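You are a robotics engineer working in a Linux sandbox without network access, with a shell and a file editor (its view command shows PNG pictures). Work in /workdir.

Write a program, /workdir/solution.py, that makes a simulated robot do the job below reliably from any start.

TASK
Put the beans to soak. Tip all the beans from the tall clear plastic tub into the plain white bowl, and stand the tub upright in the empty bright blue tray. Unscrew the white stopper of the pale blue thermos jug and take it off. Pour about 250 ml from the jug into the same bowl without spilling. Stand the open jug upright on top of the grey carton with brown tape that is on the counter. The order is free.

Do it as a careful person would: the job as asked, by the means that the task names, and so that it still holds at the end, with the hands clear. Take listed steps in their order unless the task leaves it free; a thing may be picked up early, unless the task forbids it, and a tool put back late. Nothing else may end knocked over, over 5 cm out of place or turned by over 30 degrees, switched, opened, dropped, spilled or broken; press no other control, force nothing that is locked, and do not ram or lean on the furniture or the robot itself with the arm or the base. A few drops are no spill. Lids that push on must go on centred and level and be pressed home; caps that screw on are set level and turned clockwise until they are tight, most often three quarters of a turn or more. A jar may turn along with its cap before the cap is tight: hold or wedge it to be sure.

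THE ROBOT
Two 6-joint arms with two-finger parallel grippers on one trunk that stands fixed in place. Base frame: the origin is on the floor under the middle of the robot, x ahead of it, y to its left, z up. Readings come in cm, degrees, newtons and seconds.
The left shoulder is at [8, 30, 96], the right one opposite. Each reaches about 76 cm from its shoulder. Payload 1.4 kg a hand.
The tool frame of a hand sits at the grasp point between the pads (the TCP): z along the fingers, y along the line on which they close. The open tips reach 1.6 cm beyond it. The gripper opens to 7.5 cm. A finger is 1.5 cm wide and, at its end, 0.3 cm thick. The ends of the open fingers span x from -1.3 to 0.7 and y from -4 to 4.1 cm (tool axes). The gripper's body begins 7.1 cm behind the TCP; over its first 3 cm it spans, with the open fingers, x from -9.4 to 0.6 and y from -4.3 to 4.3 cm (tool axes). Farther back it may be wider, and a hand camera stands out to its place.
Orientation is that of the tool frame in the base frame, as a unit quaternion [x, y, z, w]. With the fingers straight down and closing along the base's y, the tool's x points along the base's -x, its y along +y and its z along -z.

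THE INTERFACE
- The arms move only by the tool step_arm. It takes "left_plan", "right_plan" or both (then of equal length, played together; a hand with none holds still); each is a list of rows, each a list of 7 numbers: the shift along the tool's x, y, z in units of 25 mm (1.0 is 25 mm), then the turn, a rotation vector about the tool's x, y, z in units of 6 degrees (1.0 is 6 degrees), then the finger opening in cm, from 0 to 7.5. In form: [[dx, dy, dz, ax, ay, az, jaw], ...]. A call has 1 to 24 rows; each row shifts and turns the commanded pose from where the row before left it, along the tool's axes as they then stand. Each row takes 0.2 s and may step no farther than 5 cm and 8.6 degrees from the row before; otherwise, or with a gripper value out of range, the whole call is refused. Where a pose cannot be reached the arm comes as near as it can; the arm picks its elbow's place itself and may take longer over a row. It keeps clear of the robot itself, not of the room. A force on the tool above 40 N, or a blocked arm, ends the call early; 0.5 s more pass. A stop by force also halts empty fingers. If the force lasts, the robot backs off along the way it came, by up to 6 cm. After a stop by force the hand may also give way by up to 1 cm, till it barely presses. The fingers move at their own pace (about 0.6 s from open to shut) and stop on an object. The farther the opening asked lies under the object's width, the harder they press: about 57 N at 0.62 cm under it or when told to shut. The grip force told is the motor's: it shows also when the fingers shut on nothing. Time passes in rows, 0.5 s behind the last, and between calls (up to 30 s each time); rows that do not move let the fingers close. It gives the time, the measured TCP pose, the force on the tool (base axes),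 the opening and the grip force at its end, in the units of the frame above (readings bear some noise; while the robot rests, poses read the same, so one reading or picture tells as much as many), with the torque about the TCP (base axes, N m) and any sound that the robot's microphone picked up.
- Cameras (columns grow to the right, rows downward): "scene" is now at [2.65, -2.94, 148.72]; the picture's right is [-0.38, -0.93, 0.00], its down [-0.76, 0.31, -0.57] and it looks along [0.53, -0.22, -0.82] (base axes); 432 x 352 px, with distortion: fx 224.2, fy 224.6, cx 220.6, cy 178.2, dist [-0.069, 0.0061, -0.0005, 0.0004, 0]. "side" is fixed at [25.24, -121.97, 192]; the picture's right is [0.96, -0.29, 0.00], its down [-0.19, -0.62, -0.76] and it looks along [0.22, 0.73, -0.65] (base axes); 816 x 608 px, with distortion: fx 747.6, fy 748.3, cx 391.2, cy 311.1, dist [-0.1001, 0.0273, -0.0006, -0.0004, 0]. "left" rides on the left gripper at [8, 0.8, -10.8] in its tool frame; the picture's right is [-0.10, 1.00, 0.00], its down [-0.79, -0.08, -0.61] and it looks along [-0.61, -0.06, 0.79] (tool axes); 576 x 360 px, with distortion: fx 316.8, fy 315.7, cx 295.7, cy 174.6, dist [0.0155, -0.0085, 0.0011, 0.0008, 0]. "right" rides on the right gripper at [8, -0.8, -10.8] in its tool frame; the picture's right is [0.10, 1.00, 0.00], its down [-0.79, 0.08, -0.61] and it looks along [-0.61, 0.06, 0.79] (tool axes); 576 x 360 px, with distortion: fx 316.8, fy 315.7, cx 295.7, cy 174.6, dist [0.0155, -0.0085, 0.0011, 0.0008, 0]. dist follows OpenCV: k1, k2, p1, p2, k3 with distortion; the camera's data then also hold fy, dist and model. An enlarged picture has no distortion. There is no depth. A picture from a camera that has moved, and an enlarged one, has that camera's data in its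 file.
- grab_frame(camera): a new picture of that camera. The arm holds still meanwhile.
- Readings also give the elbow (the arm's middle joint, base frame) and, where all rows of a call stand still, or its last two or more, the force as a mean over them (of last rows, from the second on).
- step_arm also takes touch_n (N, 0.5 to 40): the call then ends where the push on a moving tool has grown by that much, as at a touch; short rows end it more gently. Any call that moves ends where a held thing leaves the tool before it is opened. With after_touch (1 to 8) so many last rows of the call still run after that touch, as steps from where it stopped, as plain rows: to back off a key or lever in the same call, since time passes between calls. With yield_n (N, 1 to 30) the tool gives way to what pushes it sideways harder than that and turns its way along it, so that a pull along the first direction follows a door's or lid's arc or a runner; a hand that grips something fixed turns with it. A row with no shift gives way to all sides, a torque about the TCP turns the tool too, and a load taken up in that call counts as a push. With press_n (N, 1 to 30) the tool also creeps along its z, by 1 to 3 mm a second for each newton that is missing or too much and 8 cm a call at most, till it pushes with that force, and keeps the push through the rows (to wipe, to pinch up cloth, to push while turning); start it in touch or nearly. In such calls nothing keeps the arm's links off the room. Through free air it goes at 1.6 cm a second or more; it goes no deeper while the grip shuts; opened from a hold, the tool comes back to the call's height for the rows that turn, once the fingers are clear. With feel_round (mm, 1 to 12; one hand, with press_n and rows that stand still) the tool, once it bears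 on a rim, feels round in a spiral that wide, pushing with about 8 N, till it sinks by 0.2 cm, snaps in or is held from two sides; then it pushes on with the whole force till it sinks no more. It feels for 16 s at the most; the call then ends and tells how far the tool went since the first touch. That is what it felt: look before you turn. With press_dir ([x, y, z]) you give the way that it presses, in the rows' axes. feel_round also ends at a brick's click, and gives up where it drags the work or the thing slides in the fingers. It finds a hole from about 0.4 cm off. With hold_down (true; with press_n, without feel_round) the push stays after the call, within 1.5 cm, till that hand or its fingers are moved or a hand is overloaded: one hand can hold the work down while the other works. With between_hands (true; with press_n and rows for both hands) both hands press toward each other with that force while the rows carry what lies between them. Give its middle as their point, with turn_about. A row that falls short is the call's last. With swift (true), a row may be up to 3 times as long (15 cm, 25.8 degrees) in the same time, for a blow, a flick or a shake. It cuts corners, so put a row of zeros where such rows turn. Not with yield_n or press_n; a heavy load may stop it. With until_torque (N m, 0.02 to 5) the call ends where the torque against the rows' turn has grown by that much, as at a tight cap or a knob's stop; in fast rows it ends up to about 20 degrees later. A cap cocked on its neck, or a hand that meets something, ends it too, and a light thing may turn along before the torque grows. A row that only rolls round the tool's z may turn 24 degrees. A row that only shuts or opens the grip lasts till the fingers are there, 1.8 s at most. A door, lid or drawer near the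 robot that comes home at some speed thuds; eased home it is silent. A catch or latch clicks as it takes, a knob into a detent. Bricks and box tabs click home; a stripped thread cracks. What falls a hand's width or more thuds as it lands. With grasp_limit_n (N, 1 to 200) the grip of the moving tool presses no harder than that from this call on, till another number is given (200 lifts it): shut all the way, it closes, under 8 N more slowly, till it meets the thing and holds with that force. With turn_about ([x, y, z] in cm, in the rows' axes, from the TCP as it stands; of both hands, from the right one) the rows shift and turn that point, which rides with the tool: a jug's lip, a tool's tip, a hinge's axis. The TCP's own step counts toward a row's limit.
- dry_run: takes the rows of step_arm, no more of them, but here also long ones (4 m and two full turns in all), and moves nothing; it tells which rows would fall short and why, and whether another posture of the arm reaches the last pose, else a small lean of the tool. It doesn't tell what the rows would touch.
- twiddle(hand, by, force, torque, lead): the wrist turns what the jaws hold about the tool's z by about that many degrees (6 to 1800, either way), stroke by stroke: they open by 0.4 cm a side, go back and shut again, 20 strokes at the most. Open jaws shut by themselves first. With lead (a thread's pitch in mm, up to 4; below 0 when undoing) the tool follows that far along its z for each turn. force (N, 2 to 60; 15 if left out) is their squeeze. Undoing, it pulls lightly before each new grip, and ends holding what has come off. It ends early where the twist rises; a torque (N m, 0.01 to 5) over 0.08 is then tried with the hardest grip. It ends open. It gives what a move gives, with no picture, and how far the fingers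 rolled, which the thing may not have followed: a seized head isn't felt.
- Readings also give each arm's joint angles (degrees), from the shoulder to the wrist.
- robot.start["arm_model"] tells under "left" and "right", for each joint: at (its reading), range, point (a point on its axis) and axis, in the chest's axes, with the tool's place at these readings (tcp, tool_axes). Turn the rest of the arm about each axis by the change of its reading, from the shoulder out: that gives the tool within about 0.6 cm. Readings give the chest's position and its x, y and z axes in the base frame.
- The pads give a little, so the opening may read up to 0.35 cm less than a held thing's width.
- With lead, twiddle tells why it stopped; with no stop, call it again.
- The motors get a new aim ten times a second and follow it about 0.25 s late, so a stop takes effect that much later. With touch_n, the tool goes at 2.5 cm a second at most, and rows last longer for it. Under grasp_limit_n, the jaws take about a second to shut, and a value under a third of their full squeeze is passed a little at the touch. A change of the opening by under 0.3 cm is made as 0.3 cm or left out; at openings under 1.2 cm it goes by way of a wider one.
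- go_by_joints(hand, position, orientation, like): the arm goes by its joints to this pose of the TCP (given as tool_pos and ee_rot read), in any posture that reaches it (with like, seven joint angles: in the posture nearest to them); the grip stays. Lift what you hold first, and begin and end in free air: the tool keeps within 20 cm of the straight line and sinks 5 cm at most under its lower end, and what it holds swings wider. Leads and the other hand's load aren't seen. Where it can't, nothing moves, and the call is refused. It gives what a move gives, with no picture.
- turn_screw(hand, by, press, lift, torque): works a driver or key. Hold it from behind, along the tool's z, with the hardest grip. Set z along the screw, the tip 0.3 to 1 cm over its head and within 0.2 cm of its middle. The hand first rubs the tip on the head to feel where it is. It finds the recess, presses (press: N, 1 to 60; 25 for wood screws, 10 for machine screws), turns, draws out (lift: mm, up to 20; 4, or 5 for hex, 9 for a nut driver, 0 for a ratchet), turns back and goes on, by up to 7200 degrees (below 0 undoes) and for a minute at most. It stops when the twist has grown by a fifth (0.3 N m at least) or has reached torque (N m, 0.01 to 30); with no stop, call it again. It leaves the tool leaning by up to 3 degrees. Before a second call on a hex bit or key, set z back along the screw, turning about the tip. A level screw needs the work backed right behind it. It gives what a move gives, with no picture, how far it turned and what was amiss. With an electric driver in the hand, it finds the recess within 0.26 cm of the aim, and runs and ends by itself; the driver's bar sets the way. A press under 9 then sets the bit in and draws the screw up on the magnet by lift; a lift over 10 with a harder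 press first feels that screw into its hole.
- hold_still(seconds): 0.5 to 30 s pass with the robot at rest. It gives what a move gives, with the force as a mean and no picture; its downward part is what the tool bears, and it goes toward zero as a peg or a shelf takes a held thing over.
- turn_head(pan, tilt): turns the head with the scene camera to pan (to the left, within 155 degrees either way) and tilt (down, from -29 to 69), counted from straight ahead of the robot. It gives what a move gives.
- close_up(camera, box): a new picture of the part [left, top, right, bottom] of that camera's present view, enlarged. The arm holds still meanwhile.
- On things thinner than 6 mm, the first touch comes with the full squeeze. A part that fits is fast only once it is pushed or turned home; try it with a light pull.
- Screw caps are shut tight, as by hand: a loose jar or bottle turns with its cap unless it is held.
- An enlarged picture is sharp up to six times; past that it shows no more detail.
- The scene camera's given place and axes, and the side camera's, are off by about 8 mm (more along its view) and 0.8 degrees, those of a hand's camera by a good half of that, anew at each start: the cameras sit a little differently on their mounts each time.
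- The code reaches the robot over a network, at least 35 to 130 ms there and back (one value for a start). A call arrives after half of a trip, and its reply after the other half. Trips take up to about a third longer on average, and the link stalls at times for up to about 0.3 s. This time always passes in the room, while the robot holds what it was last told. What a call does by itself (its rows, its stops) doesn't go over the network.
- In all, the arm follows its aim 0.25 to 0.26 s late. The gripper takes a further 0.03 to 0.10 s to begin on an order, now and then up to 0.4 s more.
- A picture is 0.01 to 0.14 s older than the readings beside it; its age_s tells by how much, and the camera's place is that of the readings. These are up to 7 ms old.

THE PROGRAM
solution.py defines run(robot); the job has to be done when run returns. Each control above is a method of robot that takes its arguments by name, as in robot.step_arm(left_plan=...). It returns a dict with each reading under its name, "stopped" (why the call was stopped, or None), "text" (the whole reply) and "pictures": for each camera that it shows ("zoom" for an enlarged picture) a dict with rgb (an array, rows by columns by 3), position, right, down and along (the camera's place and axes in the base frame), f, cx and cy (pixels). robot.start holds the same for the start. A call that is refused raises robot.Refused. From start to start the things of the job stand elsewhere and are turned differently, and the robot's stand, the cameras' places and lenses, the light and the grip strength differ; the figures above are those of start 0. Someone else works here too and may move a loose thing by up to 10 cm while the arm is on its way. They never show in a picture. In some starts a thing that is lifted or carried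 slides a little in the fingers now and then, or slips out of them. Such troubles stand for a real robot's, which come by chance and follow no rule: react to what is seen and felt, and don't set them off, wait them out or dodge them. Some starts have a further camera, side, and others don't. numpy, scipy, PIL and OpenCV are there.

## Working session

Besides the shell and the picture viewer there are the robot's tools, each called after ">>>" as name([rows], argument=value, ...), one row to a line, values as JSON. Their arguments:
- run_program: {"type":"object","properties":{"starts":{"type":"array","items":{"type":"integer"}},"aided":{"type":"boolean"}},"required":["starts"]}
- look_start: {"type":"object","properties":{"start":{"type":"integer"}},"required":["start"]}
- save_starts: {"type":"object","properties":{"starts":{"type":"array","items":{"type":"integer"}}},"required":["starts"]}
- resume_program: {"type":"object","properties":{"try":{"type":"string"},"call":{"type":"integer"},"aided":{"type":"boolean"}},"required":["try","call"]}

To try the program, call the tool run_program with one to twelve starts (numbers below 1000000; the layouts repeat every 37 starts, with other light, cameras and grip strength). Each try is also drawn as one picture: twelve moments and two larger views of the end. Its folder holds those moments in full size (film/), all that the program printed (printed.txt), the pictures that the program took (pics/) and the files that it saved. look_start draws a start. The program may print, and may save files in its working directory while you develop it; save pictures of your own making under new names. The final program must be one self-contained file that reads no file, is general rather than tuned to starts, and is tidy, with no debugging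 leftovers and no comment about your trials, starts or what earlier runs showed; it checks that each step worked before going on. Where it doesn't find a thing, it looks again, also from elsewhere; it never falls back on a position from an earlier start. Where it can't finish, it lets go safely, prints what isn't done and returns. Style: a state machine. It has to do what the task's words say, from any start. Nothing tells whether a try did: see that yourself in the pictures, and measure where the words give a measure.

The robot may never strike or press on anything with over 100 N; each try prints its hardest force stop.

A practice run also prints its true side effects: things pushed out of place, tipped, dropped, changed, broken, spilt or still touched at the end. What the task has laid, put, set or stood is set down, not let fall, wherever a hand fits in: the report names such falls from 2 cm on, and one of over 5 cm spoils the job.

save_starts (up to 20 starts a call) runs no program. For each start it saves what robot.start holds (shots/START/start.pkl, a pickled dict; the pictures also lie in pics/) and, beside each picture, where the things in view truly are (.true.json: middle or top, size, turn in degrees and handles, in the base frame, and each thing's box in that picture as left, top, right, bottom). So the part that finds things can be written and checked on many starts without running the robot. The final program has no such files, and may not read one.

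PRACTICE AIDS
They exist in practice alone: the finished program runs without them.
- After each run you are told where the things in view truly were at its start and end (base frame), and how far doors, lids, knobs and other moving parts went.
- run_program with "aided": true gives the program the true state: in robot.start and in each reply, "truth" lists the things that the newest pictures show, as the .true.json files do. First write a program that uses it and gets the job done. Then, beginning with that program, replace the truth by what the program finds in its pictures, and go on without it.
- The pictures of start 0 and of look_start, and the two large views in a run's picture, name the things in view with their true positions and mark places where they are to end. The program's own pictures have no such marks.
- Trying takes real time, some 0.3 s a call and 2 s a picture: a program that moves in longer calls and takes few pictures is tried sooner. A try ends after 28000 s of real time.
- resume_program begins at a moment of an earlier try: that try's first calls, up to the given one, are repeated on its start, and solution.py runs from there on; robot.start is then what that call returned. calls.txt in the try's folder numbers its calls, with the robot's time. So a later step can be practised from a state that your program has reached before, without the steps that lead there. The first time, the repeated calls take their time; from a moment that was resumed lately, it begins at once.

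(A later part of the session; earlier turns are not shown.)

```bash
cd /workdir && cat src/74_eyes.py; cat /tmp/tt.py; cat /tmp/rg4.py; cat /tmp/v2.py
```

```text
def candidates(view, look, places):
    """Poses at the places where the wide picture looks most like the thing, the best first."""
    if look.boxy:
        poses = (shift(places[:, None]) @ spin(Z, np.arange(0.0, 180.0, 10.0))).reshape(-1, 4, 4)
    else:
        poses = shift(places) @ spin(Z, bearing(view.eye - places))
    scores = np.mean([view.read(likeness(view, colour), view.pixels(carried(poses, points))).mean(-1)
                      for colour, points in look.patches.items()], 0)
    keep = np.argsort(-scores)[:2500]
    poses, scores = poses[keep], scores[keep]
    eye = vector(0.0 if look.boxy else 50.0, 0.0, view.eye[2] - COUNTER)
    scores *= 0.15 + view.match(poses, look.outline(eye), 2.0)
    found = []
    while len(found) < 3 and scores.max() > 0.08:
        found.append(poses[np.argmax(scores)])
        scores[length(origin(poses) - origin(found[-1])) < 8.0] = 0.0
    return found


def evidence(look, eye, match):
    """How much speaks for a match: it counts for more where more of the outline is in sight."""
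    return (match - 0.25) * len(look.outline(eye))


def turned_jug(view, look, pose):
    """The jug's pose turned to match its handle; the dark gap in the spout helps where the handle is hidden."""
    turns = np.arange(0.0, 360.0, 3.0)
    poses = pose @ spin(Z, turns)
    eyes = [view.eye_of(p) for p in poses]
    scores = np.array([evidence(look, e, view.match(p[None], look.outline(e), 2.0)[0]) for p, e in zip(poses, eyes)])
    near = abs(wrap(turns - turns[np.argmax(scores)])) < 35.0
    scores -= 12.0 * np.log(view.brightness(carried(poses, SPOUT_GAP)) + 20.0)
    return poses[near][np.argmax(scores[near])]


def slipped_jugs(view, arm):
    """Of the poses that the jug can swing to in the grip, those that cover the most pale blue."""
    gripped = inverse(handle_grasp(arm, np.eye(4)))
    nod, swing, slide = grid(np.arange(-75.0, 76.0, 12.5), np.arange(-90.0, 91.0, 18.0), [-3.0, 0.0, 3.0])
    poses = (arm.pose @ about(placed(gripped, BAR), spin(Y, nod)) @ gripped @ about(BAR, spin(Z, swing))
             @ shift(scaled(slide, Z)))
    blue = cv2.resize(likeness(view, "pale blue"), None, fx=0.25, fy=0.25, interpolation=cv2.INTER_AREA)
    shapes = (view.pixels(carried(poses, skin(JUG_PROFILE, 8.0))) / 4).astype(np.int32)
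    masks = (cv2.fillConvexPoly(np.zeros(blue.shape, np.uint8), cv2.convexHull(shape), 1) for shape in shapes)
    scores = np.array([np.sum(np.minimum(blue[mask > 0], 0.4) - 0.15) for mask in masks])
    ends = carried(poses, scaled([0.0, JUG_LIP[2]], Z))
    for _ in range(5):
        best = np.argmax(scores)
        yield poses[best]
        scores[length(ends - ends[best]).max(-1) < 5.0] = -np.inf


class Eyes:
    """Finds things with the head camera, and steers the hands by their own cameras."""

    def __init__(self, robot):
        self.robot = robot
        self.mounts = {camera: np.eye(4) for camera in ("scene", "left", "right")}
        self.wide = View(robot.start["pictures"]["scene"])
        self.floor_plan = None
        self.clutter = []

    # ------------------------------------------------------------ the cameras

    def take(self, camera):
        return View(self.robot.grab_frame(camera=camera)["pictures"][camera], self.mounts[camera])

    def remount(self, camera, view, correction):
        """From now on, move the camera as the correction moves this view."""
        self.mounts[camera] = self.mounts[camera] @ inverse(view.pose) @ correction @ view.pose

    def calibrate(self, arm):
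        """Find how a hand's camera sits on its mount, from the open fingers that it sees at the start."""
        view = View(self.robot.start["pictures"][arm.hand])
        seen, match = view.fit(fingers_outline, arm.pose, (1.2, 1.2, 1.2, 0.0, 0.0, 0.0))
        if match > 0.35:
            self.remount(arm.hand, view, arm.pose @ inverse(seen))

    def level(self, feet):
        """Correct the head camera by the feet of things that all stand on the counter; gives the correction."""
        eye, along = self.wide.eye, self.wide.pose[:3, 2]
        doubt = np.array([0.014, 0.014, 0.9])
        slopes = doubt * vector(feet[:, 1] - eye[1], eye[0] - feet[:, 0], along[2])
        fix = doubt * np.linalg.solve(slopes.T @ slopes + 0.4 ** 2 * np.eye(3), slopes.T @ (COUNTER - feet[:, 2]))
        correction = shift(eye + fix[2] * along) @ twist(np.degrees([fix[0], fix[1], 0.0])) @ shift(-eye)
        self.remount("scene", self.wide, correction)
        return correction

    def glance(self):
        self.wide = self.take("scene")

    def face(self, point):
        way = point - self.wide.eye
        tilt = math.degrees(math.atan2(-way[2], length(way[:2])))
        self.robot.turn_head(pan=float(bearing(way)), tilt=min(tilt, 65.0))
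        self.glance()

    def close_up(self, point, reach):
        """An enlarged picture of what lies within that reach of the point."""
        if not self.wide.shows(point, 0.8 * reach * self.wide.focal[0] / length(point - self.wide.eye)):
            self.face(point)
        rim = point + reach * np.vstack([self.wide.pose[:3, :2].T, -self.wide.pose[:3, :2].T])
        pixels = np.clip(self.wide.pixels(rim), 0, self.wide.size - 1)
        reply = self.robot.close_up(camera="scene", box=[int(v) for v in (*pixels.min(0), *pixels.max(0))])
        return View(reply["pictures"]["zoom"], self.mounts["scene"])

    # ------------------------------------------------------------ finding things

    def inspect(self, look, pose, spread):
        """The pose near the given one at which a close look shows the thing, and the match."""
        return self.close_up(placed(pose, look.middle), look.reach).fit(look.outline, pose, spread, look.middle)

    def scan(self, look, places):
        """The best pose near any of the places, and its match."""
        spread, fits = (4.0, 4.0, 3.0, 2.0, 2.0, 8.0), [(-np.inf, None, 0.0)]
        for pose in candidates(self.wide, look, places):
            view = self.close_up(placed(pose, look.middle), look.reach)
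            if look.outline in JUG_OUTLINES:
                pose = turned_jug(view, look, view.fit(bare_jug_outline, pose, spread, look.middle)[0])
            pose, match = view.fit(look.outline, pose, spread, look.middle)
            fits.append((evidence(look, view.eye_of(pose), match), pose, match))
        return max(fits, key=lambda fit: fit[0])[1:]

    def search(self, look, places):
        """The pose of a thing near one of the places, or None. Looks again with the head turned, if need be."""
        self.glance()
        for aside in (0.0, 35.0, -35.0, None):
            pose, match = self.scan(look, places)
            if match > look.least_match:
                return self.turned_by_spout(pose) if look.outline in JUG_OUTLINES else pose
            if aside is not None:
                self.face(places.mean(0) + aside * Y)
        return None

    def turned_by_spout(self, pose):
        """The jug's pose turned to match its spout, where the handle is behind it."""
        if abs(bearing(self.wide.eye_of(pose))) > 50.0:
            return pose
        mouth, match = self.inspect(JUG_MOUTH, pose, (1.8, 1.8, 1.8, 2.0, 2.0, 22.0))
        return pose @ spin(Z, rotvec(inverse(pose) @ mouth)[2]) if match > JUG_MOUTH.least_match else pose

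    def track(self, arm):
        """The pose of the jug that the hand holds by its handle, or None."""
        spread = (3.0, 3.0, 3.0, 10.0, 10.0, 6.0)
        pose, match = self.inspect(HELD_JUG, arm.held, spread)
        if match < 0.55:
            view = self.close_up(origin(arm.pose), 26.0)
            for guess in slipped_jugs(view, arm):
                other, score = view.fit(HELD_JUG.outline, guess, spread, HELD_JUG.middle)
                if score - 0.12 > match:
                    pose, match = other, score - 0.12
        turn = bearing(-placed(inverse(pose) @ arm.held, BAR))      # the handle has to be at the fingers
        return pose @ spin(Z, turn - np.clip(turn, -6.0, 6.0)) if match > HELD_JUG.least_match else None

    def standing(self, look, pose, floor=COUNTER):
        """The thing seen at that pose, moved along the line of sight until it stands on the floor."""
        ray = placed(pose, look.middle) - self.wide.eye
        at = self.wide.eye + ray * (floor + look.middle[2] - self.wide.eye[2]) / ray[2] - look.middle
        return Thing(at, float(bearing(pose[:3, 0])))

    def sight(self, arm, pose, spread, doubt):
        """Where the hand's camera sees the thing that it expects at the pose, or None."""
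        view, part = self.take(arm.hand), arm.hold
        view.eye -= arm.bias
        seen, match = view.fit(part.outline, pose, spread, part.middle, doubt)
        return seen if match > part.least_match else None

    # ------------------------------------------------------------ the rest of the counter

    def chart(self, things):
        """Note where the counter is bare or covered only by the known things, and where tall clutter stands."""
        self.face(np.mean([thing.at for thing in things.values()], 0) - 8.0 * X)
        view = self.wide
        mask = (likeness(view, "counter") > 0.1).astype(np.uint8)
        for name, thing in things.items():
            for x, y, low, high, radius, hx, hy, yaw in solids_of(name, thing):
                box = carried(shift((x, y, 0.0)) @ spin(Z, math.degrees(yaw)), corners((2 * hx, 2 * hy, 0.0), 0.0))
                points = box[:, None] + np.vstack([ring(radius + 1.5, low), ring(radius + 1.5, high)])
                cv2.fillConvexPoly(mask, cv2.convexHull(view.pixels(points.reshape(-1, 3)).astype(np.int32)), 1)
        mask = cv2.medianBlur(mask, 5).astype(np.float32)
        self.floor_plan, self.clutter = (view, mask), []
        for way in np.arange(-75.0, 76.0, 3.0):
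            feet = vector(*view.eye[:2], COUNTER) + scaled(np.arange(36.0, 110.0), heading(way))
            hidden = view.read(1.0 - mask, view.pixels(feet[:, None] + scaled(np.arange(12.0), Z))).mean(-1) > 0.9
            hidden &= (feet[:, 0] > COUNTER_EDGE + 10.0) & (feet[:, 0] < 90.0)
            if hidden.any():
                middle = feet[hidden.argmax()] + 9.0 * heading(way)
                self.clutter.append(solid(middle, COUNTER, COUNTER + 22.0, 3.5, (5.5, 0.0), way))

    def bare(self, places, radius):
        view, mask = self.floor_plan
        probes = places[:, None] + np.vstack([ring(radius, 0.0), ring(radius / 2, 0.0, 5)])
        return view.read(mask, view.pixels(probes)).min(-1) > 0.5

    # ------------------------------------------------------------ what is in the vessels

    def is_open(self, jug):
        """Whether a good part of the jug's mouth is dark, where the stopper would be white."""
        view = self.close_up(jug.at + JUG_MOUTH.middle, 9.0)
        mouth = view.fit(mouth_outline, jug.pose, (3.0, 3.0, 0.0, 0.0, 0.0, 22.0), JUG_MOUTH.middle)[0]
        return np.mean(view.brightness(carried(mouth, disc(1.9, JUG_LIP[2]))[:, None]) < 80.0) > 0.25

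    def bowl_view(self, bowl):
        """A close look at the bowl, and where its foot is in that picture."""
        look = LOOKS["bowl"]
        view = self.close_up(bowl.at + 5.0 * Z, 12.0)
        pose, match = view.fit(look.outline, bowl.pose, (2.0, 2.0, 0.0, 0.0, 0.0, 0.0), look.middle)
        if match < 0.35:
            raise Setback("the bowl is not where it was")
        return view, origin(pose)

    def water_in(self, bowl):
        """Millilitres in the bowl, from the height at which its far wall turns darker and bluer."""
        view, foot = self.bowl_view(bowl)
        step = 0.04
        heights = np.arange(BOWL_INSIDE[0][1], 7.5, step)
        radii = radius_at(BOWL_INSIDE, heights)
        ways = heading(bearing(foot - view.eye) + np.arange(-115.0, 116.0, 3.0))
        wall = foot + scaled(radii[:, None], ways) + scaled(heights[:, None], Z)
        tones = view.read(np.log(cv2.GaussianBlur(view.rgb, (0, 0), 0.8) + 10.0), view.pixels(wall))
        red, _, blue = np.moveaxis(tones[8:] - tones[:-8], -1, 0)
        scores = (np.clip(red / 0.1, -1.0, 1.0) + np.clip((red - blue) / 0.04, -1.0, 1.0)).mean(-1) / 2
        return float(math.pi * step * np.sum(radii[:scores.argmax() + 4] ** 2)) if scores.max() > 0.35 else 0.0

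    def beans_in_bowl(self, bowl):
        """Whether a dark heap lies in the white bowl."""
        view, foot = self.bowl_view(bowl)
        floor = view.brightness(foot + disc(4.0, 3.5)[:, None])
        return np.mean(floor < 0.5 * view.brightness(foot + ring(8.3, 7.4, 36))) > 0.15

    def beans_in_tub(self, tub):
        """Whether beans show in the tub, which is held with its mouth towards the head."""
        radius, height = TUB_PROFILE[-1]
        view = self.close_up(placed(tub, height * Z), 9.0)
        mouth, match = view.fit(lambda eye: hoop(radius, height, 0.3), tub, (3.5, 3.5, 3.5, 0.0, 0.0, 0.0), height * Z)
        beans = view.read(likeness(view, "beans"), view.pixels(carried(mouth, disc(radius - 0.8, height)))) > 0.3
        return match > 0.4 and beans.mean() > 0.012


import sys; sys.path.insert(0,'/workdir')
from vis import *
def pouring2(arm, load, lip, spot, yaw, roll, tilts, solids, jaw, margin):
    vessel = shift(spot[:,None]) @ spin(Z, yaw[:,None]) @ spin(Y, tilts) @ shift(np.negative(lip)) @ spin(Z, roll)
    tools = load.tool_at(vessel)
    hopeful = np.isfinite(arm.strain(tools[:, 5]))
    for _ in range(5):
        tools[hopeful, :, 2, 3] += np.maximum(margin - arm.clearance(tools[hopeful], solids, jaw, load), 0.0)
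    return tools
def tipping2(arm, load, bowl, solids, DR=(-80.,-40.,0.,40.,80.), ENDS=(135.,125.,117.)):
    swing, roll, twirl, end = grid(np.arange(-130.0, 131.0, 10.0), np.arange(-105.0, 106.0, 15.0), DR, ENDS)
    t = np.linspace(0., 1., len(TUB_TILTS))
    rolls = roll[:, None] + scaled(twirl, t-0.5)
    yaws = bearing(bowl.at - arm.root) + swing - roll
    spots = bowl.at + (BOWL_HEIGHT + 1.5) * Z - 1.5 * heading(yaws)
    margins = np.interp(TUB_TILTS, (55.0, 95.0), (5.0, 2.7))
    tools = pouring2(arm, load, TUB_LIP, spots, yaws, rolls, np.minimum(TUB_TILTS,end[:,None]), solids + FURNITURE, WIDE_JAW, margins)
    fall = carried(tools @ load.pose, load.points)[..., 2].min(-1)[:, TUB_TILTS >= 90.0].mean(-1) - spots[:, 2]
    costs = arm.cost(np.concatenate([tools, TUB_RETURN @ tools], 1), solids + FURNITURE, WIDE_JAW, load, margin=1.5)
    return tools, costs + fall / 4.0 + abs(roll) / 200.0+abs(twirl)/200, (swing,roll,twirl,end,fall)
if __name__=='__main__':
  for i in map(int,sys.argv[1:]):
    s,T=lay(i); th=things_from(T); tub=th.pop('tub'); th['jug']=Thing(th['carton'].at+9*Z,-60.)
    k=T.get('kettle switch'); k=np.array(k.get('centre',k.get('top'))) if k else np.array([61.6,-60,0])
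    cl=[solid((k[0]+11,k[1]+1.9),85,107,10.), solid((60,k[1]-35),85,107,1.,(30,5))]
    sol=[s for n,t in th.items() for s in solids_of(n,t)]+cl
    for hand in ('left','right'):
        arm=Linkage(hand)
        for pitch in (23.,30.,37.):
            load = tub_load(shift(tub.at), tub_grasp(tub.at, 0.0, 25.)); load.pose=inverse(aim(origin(tub_grasp(tub.at,0.,25.)),0.,pitch))@shift(tub.at)
            c=tipping_options(arm,load,th['bowl'],sol)[1]
            t0=time.time(); _,c2,p=tipping2(arm,load,th['bowl'],sol); o='%.1f n%d'%(c.min(),np.isfinite(c).sum())
            for e in (135,125,117):
                c3=np.where(p[3]==e,c2,np.inf); b=c3.argmin()
                o+=' | %.1f n%d s%d r%d t%d e%d f%.1f'%(c3.min(),np.isfinite(c3).sum(),*[x[b] for x in p]) if np.isfinite(c3.min()) else ' | -'
            print(i,hand[0],pitch,o,'%.1fs'%(time.time()-t0))
import sys,re; sys.path.insert(0,'/workdir'); sys.path.insert(0,'/tmp')
from rg import *
ims=[]; P=[]
for run,fs in regauges(sys.argv[1]):
    o=''; L=None; ps=[]
    for f in fs[:4]:
        d,v=vw(f); a=d['arms'][d['tag'].split('_')[0]]
        if L is None: L=a['load']
        fits=[v.fit(tub_outline,a['pose']@L@shift(-s*Z),(1.6,1.2,1.2,4.,7.,0.),5.5*Z,0.035) for s in (0.,1.7,3.4,-1.7)]
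        k=int(np.argmax([m-0.04*(i>0) for i,(p,m) in enumerate(fits)])); seen,m=fits[k]
        if m>0.3: L=inverse(a['pose'])@seen
        up=L[:3,2]; p=np.degrees(np.arctan2(-up[2],-up[0])); ps.append(p)
        o+=' | k%d m%.2f(%.2f) p%.0f h%.1f x%.1f'%(k,m,fits[0][1],p,inverse(L)[2,3],(origin(L)-(origin(L)@up)*up)[2])
        if re.search('035_start(58|70)',run): ims.append(label(draw(v,[(seen,tub_outline,(0,255,0))]),f[-30:]+' %.2f'%m))
    print(run[14:17],run[23:],o)
if ims: cv2.imwrite('/tmp/m.png',cv2.resize(np.vstack([np.hstack(ims[:4]),np.hstack(ims[4:8])]),None,fx=.75,fy=.75,interpolation=cv2.INTER_AREA))
import sys; sys.path.insert(0,'/workdir')
from vis import *
for run,ns in (('035_start70',(143,144,145,146,147,148,150,153)),):
    for f in ff(run,*ns):
        d,v=vw(f); o=''
        for s in np.arange(-1,6.1,1.):
            p,m=v.fit(tub_outline,d['seen']@shift(-s*Z),(2.,1.2,.5,4.,6.,0.),5.5*Z,0.02)
            ol=tub_outline(v.eye_of(p)); px=v.pixels(carried(p,ol.mean(1))); vis=((px>0)&(px<v.size)).all(-1).mean()
            o+=' %.2f(%.2f)'%(m,vis)
        print(f[-17:-4],o)
```

```bash
cd /workdir && cat src/30_room.py src/40_linkage.py src/60_arm.py
```

```text
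# ---------------------------------------------------------------- the things and the room they take

@dataclass
class Thing:
    """Where a thing's foot stands. The jug's yaw is the way its spout points, opposite the handle."""
    at: np.ndarray
    yaw: float = 0.0

    @property
    def pose(self):
        return shift(self.at) @ spin(Z, self.yaw)


def solid(middle, low, high, radius=0.0, half=(0.0, 0.0), yaw=0.0):
    """An upright box with rounded edges; with a radius alone, a cylinder."""
    return [middle[0], middle[1], low, high, radius, half[0], half[1], math.radians(yaw)]


def within(thing, size, point, inset=0.0):
    """Whether the point lies over a box of that size."""
    return bool((abs(placed(inverse(thing.pose), point)[:2]) < np.divide(size[:2], 2) - inset).all())


def solids_of(name, thing):
    at, foot, ahead = thing.at, thing.at[2], heading(thing.yaw)
    if name == "jug":
        return [solid(at, foot, foot + 19.0, 6.5), solid(at, foot, foot + 24.2, 4.5),
                solid(at, foot, foot + KNOB_TOP, STOPPER_RADIUS),
                solid(at - 9.0 * ahead, foot + 5.6, foot + 17.1, HANDLE_RADIUS, (2.65, 0.0), thing.yaw)]
    if name == "carton":
        return [solid(at, foot, foot + CARTON_SIZE[2], half=np.divide(CARTON_SIZE[:2], 2), yaw=thing.yaw)]
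    if name == "tray":
        walls = []
        for side in range(4):
            outer, inner, span = TRAY_SIZE[side % 2] / 2, TRAY_FLOOR[side % 2] / 2, TRAY_SIZE[1 - side % 2] / 2
            yaw = thing.yaw + 90.0 * side
            walls.append(solid(at + (0.75 * outer + 0.25 * inner) * heading(yaw), foot, foot + TRAY_SIZE[2],
                               half=((outer - inner) / 4, span), yaw=yaw))
        return walls
    radius, height = {"bowl": (BOWL_RADIUS, BOWL_HEIGHT), "tub": TUB_PROFILE[-1],
                      "stopper": (STOPPER_RADIUS, STOPPER_HEIGHT)}[name]
    return [solid(at, foot, foot + height, radius)]


def gap(points, solids):
    """How far each point is from the nearest of the solids; below zero inside one."""
    x, y, z = np.moveaxis(np.asarray(points, np.float32), -1, 0)
    nearest = np.full(x.shape, 99.0, np.float32)
    for mx, my, low, high, radius, hx, hy, yaw in np.asarray(solids, np.float32).reshape(-1, 8):
        u = abs((x - mx) * np.cos(yaw) + (y - my) * np.sin(yaw)) - hx
        v = abs((y - my) * np.cos(yaw) - (x - mx) * np.sin(yaw)) - hy
        side = np.sqrt(np.maximum(u, 0) ** 2 + np.maximum(v, 0) ** 2) + np.minimum(np.maximum(u, v), 0) - radius
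        over = np.maximum(low - z, z - high)
        away = np.sqrt(np.maximum(side, 0) ** 2 + np.maximum(over, 0) ** 2) + np.minimum(np.maximum(side, over), 0)
        nearest = np.minimum(nearest, away)
    return nearest


FURNITURE = [solid((70.0, 0.0), 0.0, COUNTER, half=(45.0, 150.0))]
TRUNK = [solid((3.0, 0.0), 0.0, 86.5, half=(12.5, 42.5)), solid((-5.0, 0.0), 0.0, 160.0, 3.0)]
ARM_BASES = [solid((6.0, y), 0.0, 100.0, 6.0) for y in (-30.0, 30.0)]

JUG_POINTS = np.vstack([skin(JUG_PROFILE), [JUG_LIP],
                        vector(*grid([-HANDLE_REACH - HANDLE_RADIUS, -9.0], [0.0], [5.6, 11.0, 17.1]))])
TUB_POINTS = skin(TUB_PROFILE)
STOPPER_POINTS = skin([(STOPPER_RADIUS, 0.0), (STOPPER_RADIUS, STOPPER_HEIGHT)])


def hand_points(jaw):
    """Points on the fingers, the gripper's body and the camera, in the tool frame."""
    half = jaw / 2
    outline = [(0.7, half + 0.3, 1.6), (-0.7, half + 0.3, 1.6), (0.7, half + 0.9, -1.5), (-3.3, half + 0.9, -1.5),
               (0.7, half + 1.5, -4.3), (-5.8, half + 1.5, -4.3), (0.7, 4.3, -7.1), (-4.4, 4.3, -7.1),
               (-9.4, 4.3, -7.1), (0.7, 4.3, -10.1), (-4.4, 4.3, -10.1), (-9.4, 4.3, -10.1), (0.7, 1.4, -7.1),
               (-8.0, half + 2.8, -4.4), (9.7, 2.9, -9.5), (11.1, 2.9, -11.3), (7.8, 2.9, -13.9), (5.0, 2.0, -12.5)]
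    return np.vstack([outline, np.multiply(outline, (1.0, -1.0, 1.0))])


@dataclass
class Load:
    """What a hand holds: the thing's pose in the tool frame, its points, its weight and where that acts."""
    name: str
    pose: np.ndarray
    points: np.ndarray
    weight: float = 0.0
    centre: tuple = (0.0, 0.0, 0.0)

    def tool_at(self, pose):
        return pose @ inverse(self.pose)


NO_LOAD = Load("", np.eye(4), np.zeros((0, 3)))


# ---------------------------------------------------------------- the arm's build, and planning with it

UPPER_ARM, FOREARM, FOREARM_BEND, WRIST, HAND, CRANK = 26.4, 25.22, 13.76, 7.42, 16.6, 4.45
JOINT_LOW = np.array([-148.0, -88.0, FOREARM_BEND + 6.0, -88.0, 2.0, -118.0])
JOINT_HIGH = np.array([173.0, 118.0, 175.0, 88.0, 178.0, 118.0])
STIFFNESS = np.array([80.0, 80.0, 80.0, 12.0, 12.0, 12.0])     # N m per radian
LINK_RADIUS = 3.5


def shortfall(value, wanted):
    return np.maximum(1.0 - value / wanted, 0.0) ** 2


class Linkage:
    """Kinematics of one arm, and the cost of moving it through given poses."""

    def __init__(self, hand):
        self.hand = hand
        self.side = 1.0 if hand == "left" else -1.0
        self.root = np.array([6.0, 30.0 * self.side, 96.0])

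    def solve(self, tool):
        """Joint angles for tool poses; out of reach, the elbow comes out a little beyond its limit."""
        x, z = tool[..., :3, 0], tool[..., :3, 2]
        hub = origin(tool) - HAND * z - CRANK * x - self.root
        yaw = bearing(hub)
        out, across = heading(yaw), heading(yaw + 90.0)
        pitch = (np.arctan2(dot(z, out), z[..., 2]) + np.pi / 2) % (2 * np.pi) - np.pi / 2
        far, high = dot(hub, out) - 2.0 - WRIST * np.sin(pitch), hub[..., 2] - WRIST * np.cos(pitch)
        fold = np.clip((far ** 2 + high ** 2 - UPPER_ARM ** 2 - FOREARM ** 2) / (2 * UPPER_ARM * FOREARM), -1, 0.9946)
        bend = np.arccos(fold)
        lean = np.arctan2(far, high) - np.arctan2(FOREARM * np.sin(bend), UPPER_ARM + FOREARM * fold)
        level = np.cross(across, scaled(np.sin(pitch), out) + scaled(np.cos(pitch), Z))
        roll = np.degrees(np.arctan2(dot(np.cross(level, x), z), dot(level, x)))
        swing = np.degrees(np.arcsin(np.clip(dot(z, across), -1, 1)))
        shoulder, elbow = np.degrees(lean), np.degrees(bend) + FOREARM_BEND
        return np.stack([-self.side * yaw, shoulder, elbow, wrap(np.degrees(pitch) - shoulder - elbow),
                         90.0 + self.side * swing, -self.side * roll], -1)

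    def place(self, q):
        """The tool's pose at these joint angles, with a point on each joint's axis and the axis itself."""
        q = np.moveaxis(q, -1, 0)
        plane = spin(Z, -self.side * q[0])
        out, across = plane[..., :3, 0], plane[..., :3, 1]

        def along(deg):
            return scaled(np.sin(np.radians(deg)), out) + scaled(np.cos(np.radians(deg)), Z)

        shoulder = self.root + 2.0 * out
        elbow = shoulder + UPPER_ARM * along(q[1])
        wrist = elbow + FOREARM * along(q[1] + q[2] - FOREARM_BEND)
        hub = wrist + WRIST * along(q[1] + q[2] + q[3])
        link = shift(hub) @ plane @ spin(Y, q[1] + q[2] + q[3])
        tool = link @ spin(X, -self.side * (q[4] - 90.0)) @ spin(Z, -self.side * q[5]) @ shift((CRANK, 0.0, HAND))
        points = np.stack(np.broadcast_arrays(self.root, shoulder, elbow, wrist, hub, hub), -2)
        axes = np.stack(np.broadcast_arrays(-self.side * Z, across, across, across, -self.side * link[..., :3, 0],
                                            -self.side * tool[..., :3, 2]), -2)
        return tool, points, axes

    def sag(self, q, load):
        """How far the soft joints give under each newton of the load's weight."""
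        tool, points, axes = self.place(q)
        centre = carried(tool @ load.pose, np.array([load.centre]))
        return np.degrees(dot(axes, np.cross((centre - points) / 100.0, Z)) / STIFFNESS)

    def links(self, q):
        """Middles of the balls that enclose the arm from the elbow to the gripper's body."""
        tool, points, axes = self.place(q)
        elbow, wrist, hub = points[..., 2, :], points[..., 3, :], points[..., 4, :]
        motor = hub + 6.0 * self.side * axes[..., 4, :]
        forearm = [elbow + t * (wrist - elbow) for t in np.linspace(0.0, 1.0, 5)]
        return np.stack(forearm + [hub, motor, hub + 4.0 * tool[..., :3, 2]], -2)

    def as_solids(self, tool, jaw):
        balls = [(p, LINK_RADIUS) for p in self.links(self.solve(tool))]
        balls += [(p, 1.0) for p in carried(tool, hand_points(jaw))]
        return [solid(p, p[2] - r, p[2] + r, r) for p, r in balls]

    def clearance(self, tools, solids, jaw, load=NO_LOAD):
        """The least gap of arm, hand and load from the solids, at each pose."""
        points = np.vstack([hand_points(jaw), carried(load.pose, load.points)])
        hand = gap(carried(tools, points), solids + TRUNK + ARM_BASES).min(-1)
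        return np.minimum(hand, gap(self.links(self.solve(tools)), solids + TRUNK).min(-1) - LINK_RADIUS)

    def strain(self, tools, load=NO_LOAD):
        """A cost for each pose: zero in comfort, 1 at a joint's limit, infinite beyond."""
        q = self.solve(tools)
        sag = self.sag(q, load) * load.weight if load.weight else np.zeros(6)
        slack = np.minimum(np.minimum(q, q + sag) - JOINT_LOW, JOINT_HIGH - np.maximum(q, q + sag)).min(-1)
        spare_reach = (UPPER_ARM + FOREARM) * (1.0 - np.cos(np.radians(q[..., 2] - FOREARM_BEND) / 2))
        return np.where(slack > 0, np.maximum(shortfall(slack, 18.0), shortfall(spare_reach, 3.0)), np.inf)

    def cost(self, paths, solids, jaw, load=NO_LOAD, margin=3.0, least=0.5):
        """A cost for each path (a row of tool poses): its worst strain and its narrowest gap."""
        cost = self.strain(paths, load).max(-1)
        fit = np.isfinite(cost)
        if fit.any():
            room = self.clearance(paths[fit], solids, jaw, load).min(-1)
            cost[fit] += np.where(room > least, 2.0 * shortfall(room, margin), np.inf)
        return cost

    def sweep(self, a, b, n):
        """Poses from a to b that swing round the arm's root."""
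        turns = [bearing(origin(pose) - self.root) for pose in (a, b)]
        flat = [spin(Z, -turn) @ shift(-self.root) @ pose for turn, pose in zip(turns, (a, b))]
        t = fractions(n)
        return shift(self.root) @ spin(Z, scaled(turns[0], 1 - t) + scaled(turns[1], t)) @ blend(*flat, t)

    def route(self, a, b, solids, jaw, load=NO_LOAD, risk=np.inf):
        """A way from a to b: up and in as far as needed, across, and out and down.

        The risk is the cost of passing a joint's limit or of coming too near a thing.
        """
        def detours(pose):
            rise, draw = grid([0.0, 3.0, 7.0, 12.0, 18.0, 26.0], [0.0, 8.0, 18.0])
            return shift(scaled(rise, Z) - scaled(draw, heading(bearing(origin(pose) - self.root)))) @ pose

        def toll(legs, least):
            strain = np.minimum(self.strain(legs, load), risk)
            room = self.clearance(legs, solids, jaw, load)
            way = length(np.diff(origin(legs), axis=-2)).sum(-1)
            narrow = 6.0 * shortfall(room, 5.0).mean(-1) + 4.0 * shortfall(room.min(-1), 4.0)
            narrow += np.where(room.min(-1) > least, 0.0, 3.0 * risk)
            return strain.max(-1) + 0.5 * strain.mean(-1) + way / 40.0 + narrow

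        least = np.minimum(self.clearance(np.stack([a, b]), solids, jaw, load) - 0.4, 1.5)
        first, last = detours(a), detours(b)
        leave, arrive = toll(self.sweep(a, first, 5), least[0]), toll(self.sweep(b, last, 5), least[1])
        i, j = grid(np.flatnonzero(np.isfinite(leave)), np.flatnonzero(np.isfinite(arrive)))
        costs = leave[i] + arrive[j] + toll(self.sweep(first[i], last[j], 14), least.min()) if len(i) else []
        best = cheapest(costs, f"no clear way for the {self.hand} arm")
        stops = [a, first[i[best]], last[j[best]], b]
        return np.concatenate([self.sweep(p, q, steps_between(p, q, 2.0, 4.0)) for p, q in zip(stops, stops[1:])])


def cheapest(costs, complaint):
    if not np.isfinite(costs).any():
        raise Setback(complaint)
    return int(np.argmin(costs))


# ---------------------------------------------------------------- driving an arm

class Arm(Linkage):
    """Drives one arm, with poses as the head camera sees them.

    The bias is what the arm reads beyond that. Its joints are soft, so the command leads the goal by the
    load's sag and by a trim. Under the jug that lead is so long that step_arm takes the arm for blocked and
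    lets it sink, so heavy loads go by short joint moves.
    """

    def __init__(self, robot, hand):
        super().__init__(hand)
        self.robot = robot
        self.bias = np.zeros(3)
        self.read(robot.start)
        self.command = self.goal = self.pose
        self.trim = np.zeros(6)
        self.jaw = WIDE_JAW
        self.hold = None                # the part that the fingers are round
        self.load = NO_LOAD
        self.source = None              # the pose that the load was taken from
        self.home = aim((15.0, 62.0 * self.side, 112.0), 72.0 * self.side, 30.0)

    def read(self, reply):
        self.pose = shift(reply[f"{self.hand}_tool_pos"] - self.bias)
        self.pose[:3, :3] = Rotation.from_quat(reply[f"{self.hand}_ee_rot"]).as_matrix()
        self.opening, self.squeeze = reply[f"{self.hand}_opening"], reply[f"{self.hand}_finger_force"]
        if reply.get("stopped"):
            self.command = self.goal = self.pose
            raise Setback(f"the {self.hand} arm was {reply['stopped']}")

    def feel(self):
        self.read(self.robot.hold_still(seconds=0.5))

    @property
    def laden(self):
        """Whether the load is still between the fingers."""
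        return bool(self.load.name) and self.opening > self.hold.openings[0]

    @property
    def askew(self):
        """Whether the jug has swung too far in the grip on its handle to be of use."""
        swung = length(rotvec(handle_grasp(self, np.eye(4)) @ self.load.pose))
        return self.laden and self.hold is BY_HANDLE and swung > 25.0

    @property
    def held(self):
        """The pose of what the hand holds."""
        return self.pose @ self.load.pose

    @property
    def parked(self):
        return length(origin(self.goal) - origin(self.home)) < 1.0

    def correct(self, offset):
        """Take note that the hand is truly that far from where it was thought to be."""
        self.bias, self.root = self.bias - offset, self.root + offset
        self.pose, self.goal, self.command = shift(offset) @ np.stack([self.pose, self.goal, self.command])

    def lead(self, goals, share):
        """The joint angles to command for the goals, bearing that share of the load's weight."""
        q = self.solve(goals)
        return np.clip(q + self.load.weight * share * self.sag(q, self.load) + self.trim, JOINT_LOW, JOINT_HIGH)

    def hop(self, goal, share=1.0):
        """A short move by the joints. It also sets the command anew, which rows can only shift."""
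        q = self.lead(goal, share)
        command = self.place(q)[0]
        reply = self.robot.go_by_joints(hand=self.hand, position=(origin(command) + self.bias).tolist(),
                                        orientation=Rotation.from_matrix(command[:3, :3]).as_quat().tolist(),
                                        like=np.insert(q, 2, 0.0).tolist())
        self.command, self.goal = command, goal
        self.read(reply)

    def play(self, commands, **options):
        """One call of step_arm, with a row for each of the commanded poses."""
        steps = inverse(np.stack([self.command, *commands[:-1]])) @ np.stack(commands)
        rows = np.column_stack([origin(steps) / 2.5, rotvec(steps) / 6.0, np.full(len(steps), self.jaw)])
        self.command = commands[-1]
        self.read(self.robot.step_arm(**{f"{self.hand}_plan": rows.round(6).tolist()}, **options))

    def follow(self, goals):
        """Go through the goals, one a row or one a hop."""
        if self.load.weight > HEAVY:
            for goal in goals:
                opening = self.opening
                self.hop(goal)
                if abs(self.opening - opening) > 0.5:
                    raise Setback(f"the {self.load.name} slips in the fingers")
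            return
        commands = [self.command]
        for target in self.place(self.lead(np.asarray(goals), 1.0))[0]:
            commands.extend(blend(commands[-1], target, fractions(steps_between(commands[-1], target, 4.8, 8.4))))
        self.goal = goals[-1]
        for first in range(1, len(commands), 24):
            self.play(commands[first:first + 24])
            if steps_between(self.pose, self.command, 8.0, 18.0) > 1:
                self.relax()
                raise Setback(f"the {self.hand} arm does not follow its command")

    def glide(self, goal, cm=1.5, deg=4.0):
        self.follow(blend(self.goal, goal, fractions(steps_between(self.goal, goal, cm, deg))))

    def unfold(self):
        """Leave the start for home by a way that rises before it turns, as the things are not known yet."""
        at = origin(self.pose)
        top = aim((at[0], at[1], 119.0), bearing(at - self.root), 35.0)
        raised = shift(max(COUNTER + 8.5 - at[2], 0.1) * Z) @ self.pose
        self.follow(np.concatenate([blend(self.pose, raised, fractions(3)), blend(raised, top, fractions(12)),
                                    self.sweep(top, shift(7.0 * Z) @ self.home, 14), [self.home]]))

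    def travel(self, goal, solids, risk=np.inf):
        path = self.route(self.goal, goal, solids + FURNITURE, self.jaw, self.load, risk)
        self.follow(path if 0.0 < self.load.weight <= HEAVY else path[::-2][::-1])

    def settle(self, within=0.3, tries=3):
        """Trim the command until the tool rests at its goal."""
        for attempt in range(tries):
            miss = inverse(self.pose) @ self.goal
            if length(origin(miss)) < within and length(rotvec(miss)) < 5.0 * within:
                return
            if length(origin(miss)) < 3.0 or attempt:
                self.trim = np.clip(self.trim + 0.8 * (self.solve(self.goal) - self.solve(self.pose)), -2.5, 2.5)
            self.hop(self.goal)

    def relax(self, times=1):
        """Stop pushing against what the hand holds or touches."""
        self.trim = np.zeros(6)
        for _ in range(times):
            self.hop(self.pose)

    def set_jaw(self, jaw, squeeze=None):
        self.jaw = jaw
        self.play([self.command] * 3, grasp_limit_n=squeeze or self.hold.squeeze)

    def release(self):
        """Open the fingers. An order to widen them very little may be left out; a hard squeeze makes it longer."""
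        for _ in range(4):
            self.set_jaw(self.hold.jaw)
            if self.squeeze < 5.0:
                return
            self.set_jaw(0.0, FULL_SQUEEZE)
        raise Setback(f"the {self.hand} hand does not let go")

    def check_grip(self):
        if self.askew or not self.hold.openings[0] < self.opening < self.hold.openings[1]:
            raise Setback(f"the {self.hand} hand has no good grip")

    def lift(self, load, rise):
        """Take up a load and raise it."""
        self.load, self.source = load, self.pose @ load.pose
        for pose, share in zip(blend(self.goal, shift(rise * Z) @ self.goal, fractions(5)), fractions(5)):
            self.hop(pose, share)

    def weigh(self):
        """Find a heavy load's weight from how far the arm stays under its goal."""
        load = self.load
        give = np.radians(self.sag(self.solve(self.goal), load)) ** 2 @ STIFFNESS * 100.0
        for _ in range(5):
            wanted, reached = placed(np.stack([self.goal, self.pose]) @ load.pose, load.centre)[:, 2]
            if abs(wanted - reached) < 0.6:
                break
            load.weight = float(np.clip(load.weight + 0.8 * (wanted - reached) / give, 5.0, 15.0))
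            self.hop(self.goal)

    def land(self, goal):
        """Lower the load on to what is under the goal, and take the hand's push and pull off it."""
        self.glide(shift(1.5 * Z) @ goal, 2.0)
        self.settle(0.5, 2)
        if self.load.weight > HEAVY:
            for share in 1.0 - fractions(10):
                self.hop(shift(1.5 * share * Z) @ goal, share)
        else:
            for depth in (0.5, 1.3, 2.1, 2.9, 3.7):
                self.glide(shift(-depth * Z) @ goal, 0.4)
                if origin(self.pose)[2] - origin(self.goal)[2] > 1.2:
                    break
        self.load = replace(self.load, weight=0.0)
        self.relax(2)
```

```bash
cd /workdir && cat src/95_truth.py src/96_aided.py src/97_exp.py vis.py /tmp/rg.py lg.py; cat /tmp/tt2.py
```

```text
def things_from(T):
    out = {}
    foot = lambda t: np.array([*t.get('centre', t.get('top'))[:2], COUNTER])
    for name, key in (('bean tub', 'tub'), ('noodle bowl', 'bowl'), ('spare straw carton', 'carton'), ('blue tray', 'tray')):
        if name in T: out[key] = Thing(foot(T[name]), T[name].get('yaw', 0.0))
    if 'thermos jug' in T:
        j = T['thermos jug']; out['jug'] = Thing(foot(j) - 3.0 * heading(j['yaw']), wrap(j['yaw'] + 180.0))
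        out['jug'].at[2] = j['centre'][2] - 12.1
    return out


import pickle, traceback, time, os, re
np.set_printoptions(precision=1, suppress=True, linewidth=220)
LOG = open('log.txt', 'w', buffering=1)
def say(*a): print(*a, file=LOG)
JOB = []; LAST = {'T': {}}; SEEN = {}; KINDS = set()
def tr(r): return {t['name']: t for t in r.get('truth') or []}
TRUE = {'jug': 'thermos jug', 'tub': 'bean tub', 'bowl': 'noodle bowl', 'tray': 'blue tray', 'carton': 'spare straw carton'}
def brief(*names):
    return ' '.join(f"{n.split()[-1]} {t.get('centre', t.get('top'))} y{t.get('yaw', 0):.0f} t{t.get('tilt', 0)}" for n, t in LAST['T'].items() if n in names)
def keep(tag, **extra):
    keep.n = getattr(keep, 'n', 0) + 1
    os.makedirs('data', exist_ok=True)
    r = LAST['pic']; cam, pic = next(iter(r['pictures'].items())); pic = dict(pic); rgb = pic.pop('rgb')
    pic['png'] = cv2.imencode('.png', rgb)[1].tobytes()
    job = JOB[0]
    pickle.dump(dict(tag=tag, pic=pic, truth=r.get('truth'), mount=job.eyes.mounts[LAST['cam']], t=LAST.get('t'), clutter=job.eyes.clutter,
                     arms={a.hand: dict(pose=a.pose, bias=a.bias, opening=a.opening, load=a.load.pose, weight=a.load.weight) for a in job.arms},
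                     things={n: (t.at, t.yaw) for n, t in job.things.items()}, **extra), open(f'data/{keep.n:03d}_{tag}.pkl', 'wb'))
    return keep.n
class Spy:
    def __init__(self, robot): self.robot = robot; self.start = robot.start; self.Refused = robot.Refused; self.n = 0
    def __getattr__(self, name):
        f = getattr(self.robot, name)
        def call(**kw):
            r = f(**kw); self.n += 1; LAST['n'] = self.n
            if 't' in r: LAST['t'] = r['t']
            if name in ('grab_frame', 'close_up'): LAST.update(pic=r, cam=kw['camera'])
            if r.get('truth'): LAST['T'] = tr(r)
            busy = {a.load.name for a in JOB[0].arms} | {a.hold.thing for a in JOB[0].arms if a.hold and a.jaw == 0}
            for n, t in tr(r).items():
                at = np.array(t.get('centre', t.get('top')), float); key = {v: k for k, v in TRUE.items()}.get(n, n)
                if key in busy or 'stopper' in n: SEEN.pop(n, None); continue
                if n in SEEN and length(SEEN[n] - at) > 0.5 and 'centre' in t and 'size' in t: say('     MOVED', self.n, n, SEEN[n], '->', at, 't', t.get('tilt')); SEEN[n] = at
                SEEN.setdefault(n, at)
            if name in ('step_arm', 'go_by_joints', 'hold_still'):
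                for l in r.get('text', '').split('\n'):
                    if l.strip() and not re.match(r'(t|left_|right_|chest|head pan|truth|camera|picture|scene|side|left|right)\S*( \S+){0,2}:', l):
                        k = re.sub(r'[-\d.]+', '', l)[:40]
                        if k not in KINDS or re.search('short|clear|sound|thud|stop|left the|slip|slid', l): say('     NOTE', self.n, name, l[:260])
                        KINDS.add(k)
                notes = [(k, r[k]) for k in r if 'reach' in k or 'sound' in k or 'heard' in k or 'clear' in k or 'micro' in k]
                if notes: say('     NOTE', self.n, name, notes)
            return r
        return call
DEPTH = [0]
def logged(name):
    f = getattr(Arm, name)
    def g(self, *a, **k):
        DEPTH[0] += 1
        try: return f(self, *a, **k)
        finally:
            DEPTH[0] -= 1
            if not DEPTH[0]:
                say(f" [{LAST.get('n')} {LAST.get('t', 0):.0f}] {self.hand[0]} {name} at {origin(self.pose)} err {origin(self.pose) - origin(self.goal)} {np.round(rotvec(self.pose @ inverse(self.goal)))} W {self.load.weight:.1f} op {self.opening} F {self.squeeze:.0f}")
    setattr(Arm, name, g)
for _n in ('hop', 'follow', 'glide', 'travel', 'settle', 'relax', 'set_jaw', 'lift', 'weigh', 'land', 'unfold', 'release'): logged(_n)
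_fit = View.fit
def fit(self, model, pose, *a, **k):
    out = _fit(self, model, pose, *a, **k); LAST['fit'] = out; p, m = out
    name = {jug_outline: 'jug', open_jug_outline: 'jug', held_jug_outline: 'jug', mouth_outline: 'jug', tub_top_outline: 'tub', tub_outline: 'tub', bowl_outline: 'bowl', tray_outline: 'tray', carton_outline: 'carton'}.get(model)
    if name and LAST.get('cam') == 'scene' and not LAST.get('quiet'):
        th = things_from(LAST['T']).get(name); n = keep('zoom_' + name, guess=pose, seen=p, match=m, model=model.__name__)
        say(f'   #{n} inspect {model.__name__[:-8]} m{m:.2f} {origin(p)} y{bearing(p[:3, 0]):.0f} t{tilt_of(p):.1f} guess {origin(p) - origin(pose)} t{tilt_of(pose):.1f} true', f'{th.at} y{th.yaw:.0f} t{LAST["T"][TRUE[name]].get("tilt")}' if th else '')
    return out
View.fit = fit
_standing = Eyes.standing
def standing(self, look, pose, floor=COUNTER):
    out = _standing(self, look, pose, floor); say('   standing', look.outline.__name__[:-8], out.at, round(out.yaw)); return out
Eyes.standing = standing
_sight = Eyes.sight
def sight(self, arm, pose, *a):
    part = arm.hold; name = {top_outline: 'knob', handle_outline: 'handle', tub_outline: 'tub'}[part.outline]
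    out = _sight(self, arm, pose, *a)
    p, m = LAST['fit']; n = keep(f'{arm.hand}_{name}', guess=pose, seen=p, match=m)
    R = spin(Z, -yaw_of(arm.pose))[:3, :3]
    say(f'   #{n} sight {name} m{m:.2f} off {R @ (placed(p, part.middle) - placed(pose, part.middle))} rot {np.round(R @ rotvec(p @ inverse(pose)))} bias {arm.bias}', brief(TRUE[part.thing], 'thermos stopper'))
    return out
Eyes.sight = sight
_glance = Eyes.glance
def glance(self):
    _glance(self); keep('wide')
Eyes.glance = glance
def told(name):
    f = getattr(Eyes, name)
    def g(self, x):
        LAST['quiet'] = True; out = None
        try:
            out = f(self, x); return out
        finally:
            LAST['quiet'] = False; h = JOB[0].holder
            say(f'   #{keep(name, seen=LAST["fit"][0])} {name} {out if not isinstance(out, float) else round(out)} m{LAST["fit"][1]:.2f} tilt {tilt_of(h.goal @ h.load.pose):.1f}/{tilt_of(h.held):.1f}', brief('thermos jug') if name == 'water_in' else '')
    setattr(Eyes, name, g)
for _n in ('is_open', 'water_in', 'beans_in_bowl', 'beans_in_tub'): told(_n)
_rise = Job.stopper_rise
def stopper_rise(self, anchor):
    out = _rise(self, anchor); say(f'   rise {out:.1f} holder {origin(self.holder.pose)} q {np.round(self.turner.solve(self.turner.pose))}', brief('thermos jug', 'thermos stopper')); return out
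Job.stopper_rise = stopper_rise
def state_logged(name):
    f = getattr(Job, name)
    def g(self):
        say('==', name, LAST.get('n'), 't%.0f' % LAST.get('t', 0), 'real %.0f' % (time.time() - T0))
        try: return f(self)
        except Exception as e: say('!! SETBACK', name, repr(e)); raise
    g.__name__ = name; setattr(Job, name, g)
for _n in 'unfold survey review recover let_go turn_jug hold_jug unscrew stow_stopper lift_jug pour_water place_jug take_tub tip_beans check_beans place_tub'.split(): state_logged(_n)
T0 = time.time()
def run(robot):
    job = Job(Spy(robot)); JOB.append(job)
    try: job.run(); say('== end', LAST.get('n'), 't%.0f' % LAST.get('t', 0), job.done)
    except Exception:
        say(traceback.format_exc()); print(traceback.format_exc()[-300:])
def run(robot):
    job = Job(Spy(robot)); JOB.append(job); job.done.update(stopper=True, water=True, jug=True)
    job.look_of = lambda name: LOOKS[name]
    try: job.run(); say('== end', LAST.get('n'), 't%.0f' % LAST.get('t', 0), job.done)
    except Exception:
        say(traceback.format_exc()); print(traceback.format_exc()[-300:])
import glob,pickle,cv2,numpy as np,time
np.set_printoptions(precision=2,suppress=True,linewidth=200)
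src=''.join(open(f).read() for n in (10,20,30,40,50,70,72,74,95) for f in glob.glob(f'/workdir/src/{n}_*.py'))
exec(compile(src,'all','exec'))
from dd import rd
from mont import mont
from layouts import lay
def draw(view,items,s=1,dots=False):
    im=cv2.resize(np.clip(view.rgb,0,255).astype(np.uint8)[:,:,::-1],None,fx=s,fy=s,interpolation=cv2.INTER_CUBIC).copy()
    for pose,model,col in items:
        o=model(carried(inverse(pose),view.eye[None])[0]) if callable(model) else model
        a,b=[(view.pixels(carried(pose,o[:,k]))+.5)*s-.5 for k in (0,1)]
        for p,q in zip(a,b):
            p,q=p+(q-p)*.25,p+(q-p)*.75
            if abs(p).max()<5000: cv2.line(im,tuple(np.round(p*16).astype(int)),tuple(np.round(q*16).astype(int)),col,1,cv2.LINE_AA,4)
    return im
def label(im,t):
    cv2.putText(im,t,(3,14),0,.45,(0,0,0),3); cv2.putText(im,t,(3,14),0,.45,(0,255,255),1); return im
def vw(f):
    d=rd(f); v=View(d['pic'],d['mount']); h=d['tag'].split('_')[0]
    if h in d['arms']: v.eye-=d['arms'][h]['bias']
    return d,v
def ff(run,*ns): return [glob.glob(f'/workdir/runs/{run}/data/{n:03d}_*')[0] for n in ns]
def world(run,n=None):
    """things and eyes as charted in the survey of that run"""
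    fs=sorted(glob.glob(f'/workdir/runs/{run}/data/*wide*'))
    for f in fs:
        d,v=vw(f)
        if d['things']: break
    e=Eyes.__new__(Eyes); e.wide=v; e.face=lambda p:None
    th={n:Thing(*t) for n,t in d['things'].items()}; e.chart(th); return th,e
def room(th,e,*skip): return [s for n,t in th.items() if n not in skip for s in solids_of(n,t)]+e.clutter
import sys; sys.path.insert(0,'/workdir')
from vis import *
def regauges(pat):
  for run in sorted(glob.glob('/workdir/runs/'+pat)):
    out=[]
    for f in sorted(glob.glob(run+'/data/*t_tub.pkl')):
        d=rd(f); h=d['tag'].split('_')[0]
        if 'tub' not in d['things']: out.append(f)
    if out: yield run,out
if __name__=='__main__':
  for run,fs in regauges(sys.argv[1]):
    o=''
    for f in fs[:6]:
        d=rd(f); a=d['arms'][d['tag'].split('_')[0]]; L=inverse(a['pose'])@d['seen']; up=L[:3,2]; mid=placed(L,5.5*Z)
        o+=' | m%.2f p%.0f r%.0f [%.1f %.1f %.1f]'%(d['match'],np.degrees(np.arctan2(-up[2],-up[0])),np.degrees(up[1]),*mid)
    print(run[14:17],run[23:],o)
import sys,re,glob
# lg.py run [state..] [-g pattern] : compact log of these states
a=sys.argv[1:]; pat=None
if '-g' in a: k=a.index('-g'); pat=a[k+1]; a=a[:k]+a[k+2:]
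for run in sorted(glob.glob(f'/workdir/runs/{a[0]}')):
  want=a[1:]; on=not want; print('#####',run[14:])
  for l in open(f'{run}/log.txt'):
    if l.startswith('=='): on=(not want) or l.split()[1] in want
    if on and (not l.startswith('  File') and not l.startswith('    ') and not l.startswith('Traceback') or 'NOTE' in l) and (not pat or re.search(pat,l)):
        l=re.sub(r'(?<!m)(?<![\d])(\d+\.\d)\d+',r'\1',l); l=re.sub(r'\s+',' ',l).replace('[ ','[').replace(' ]',']'); l=re.sub(r'(\d)\.(?=[ \]])',r'\1',l); l=re.sub(r'-0(?=[ \]])','0',l)
        if l.strip(): print(l.strip()[:220])
import sys; sys.path.insert(0,'/workdir'); sys.path.insert(0,'/tmp')
from tt import *
for i in map(int,sys.argv[1:]):
    s,T=lay(i); th=things_from(T); tub=th.pop('tub'); th['jug']=Thing(th['carton'].at+9*Z,-60.)
    k=T.get('kettle switch'); k=np.array(k.get('centre',k.get('top'))) if k else np.array([61.6,-60,0])
    cl=[solid((k[0]+11,k[1]+1.9),85,107,10.), solid((60,k[1]-35),85,107,1.,(30,5))]
    sol=[s for n,t in th.items() for s in solids_of(n,t)]+cl
    solt=[s for n,t in th.items() if n!='tray' for s in solids_of(n,t)]+cl
    o='%2d'%i
    for hand in ('left','right'):
        arm=Linkage(hand); best=(np.inf,' | %s -'%hand[0])
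        for pitch in (23.,27.,32.):
            grasps = tub_grasp(tub.at, bearing(tub.at - arm.root) + np.arange(-90.0, 91.0, 7.5), pitch)
            g = arm.cost(stations(grasps, (4.5, 0.0), STAND_OFF, (0.0, 6.0)), sol, WIDE_JAW, margin=4.0, least=1.0).min()
            if not np.isfinite(g): continue
            load = tub_load(shift(tub.at), tub_grasp(tub.at, 0.0, pitch))
            _,c2,p=tipping2(arm,load,th['bowl'],sol,(-40.,0.,40.),(135.,)); b=c2.argmin()
            paths,c=tray_options(arm,load,th['tray'],solt); pth=paths[c.argmin()]
            whole=np.concatenate([pth, stations(down_the_tub(pth[-1]), *BY_SIDES.way_out)])
            tot=g+c2.min()+c.min()+(32-pitch)/15
            txt=' | %s p%d g%.1f tip %.1f f%.1f r%d tray %.1f room %.1f/%.1f'%(hand[0],pitch,g,c2.min(),p[4][b],p[1][b],c.min(),arm.clearance(whole,solt,WIDE_JAW).min(),arm.clearance(whole,solids_of('tray',th['tray']),WIDE_JAW).min())
            if tot<best[0] or best[0]==np.inf and np.isfinite(c.min()): best=(tot,txt)
        o+=best[1]
    print(o,flush=True)
```

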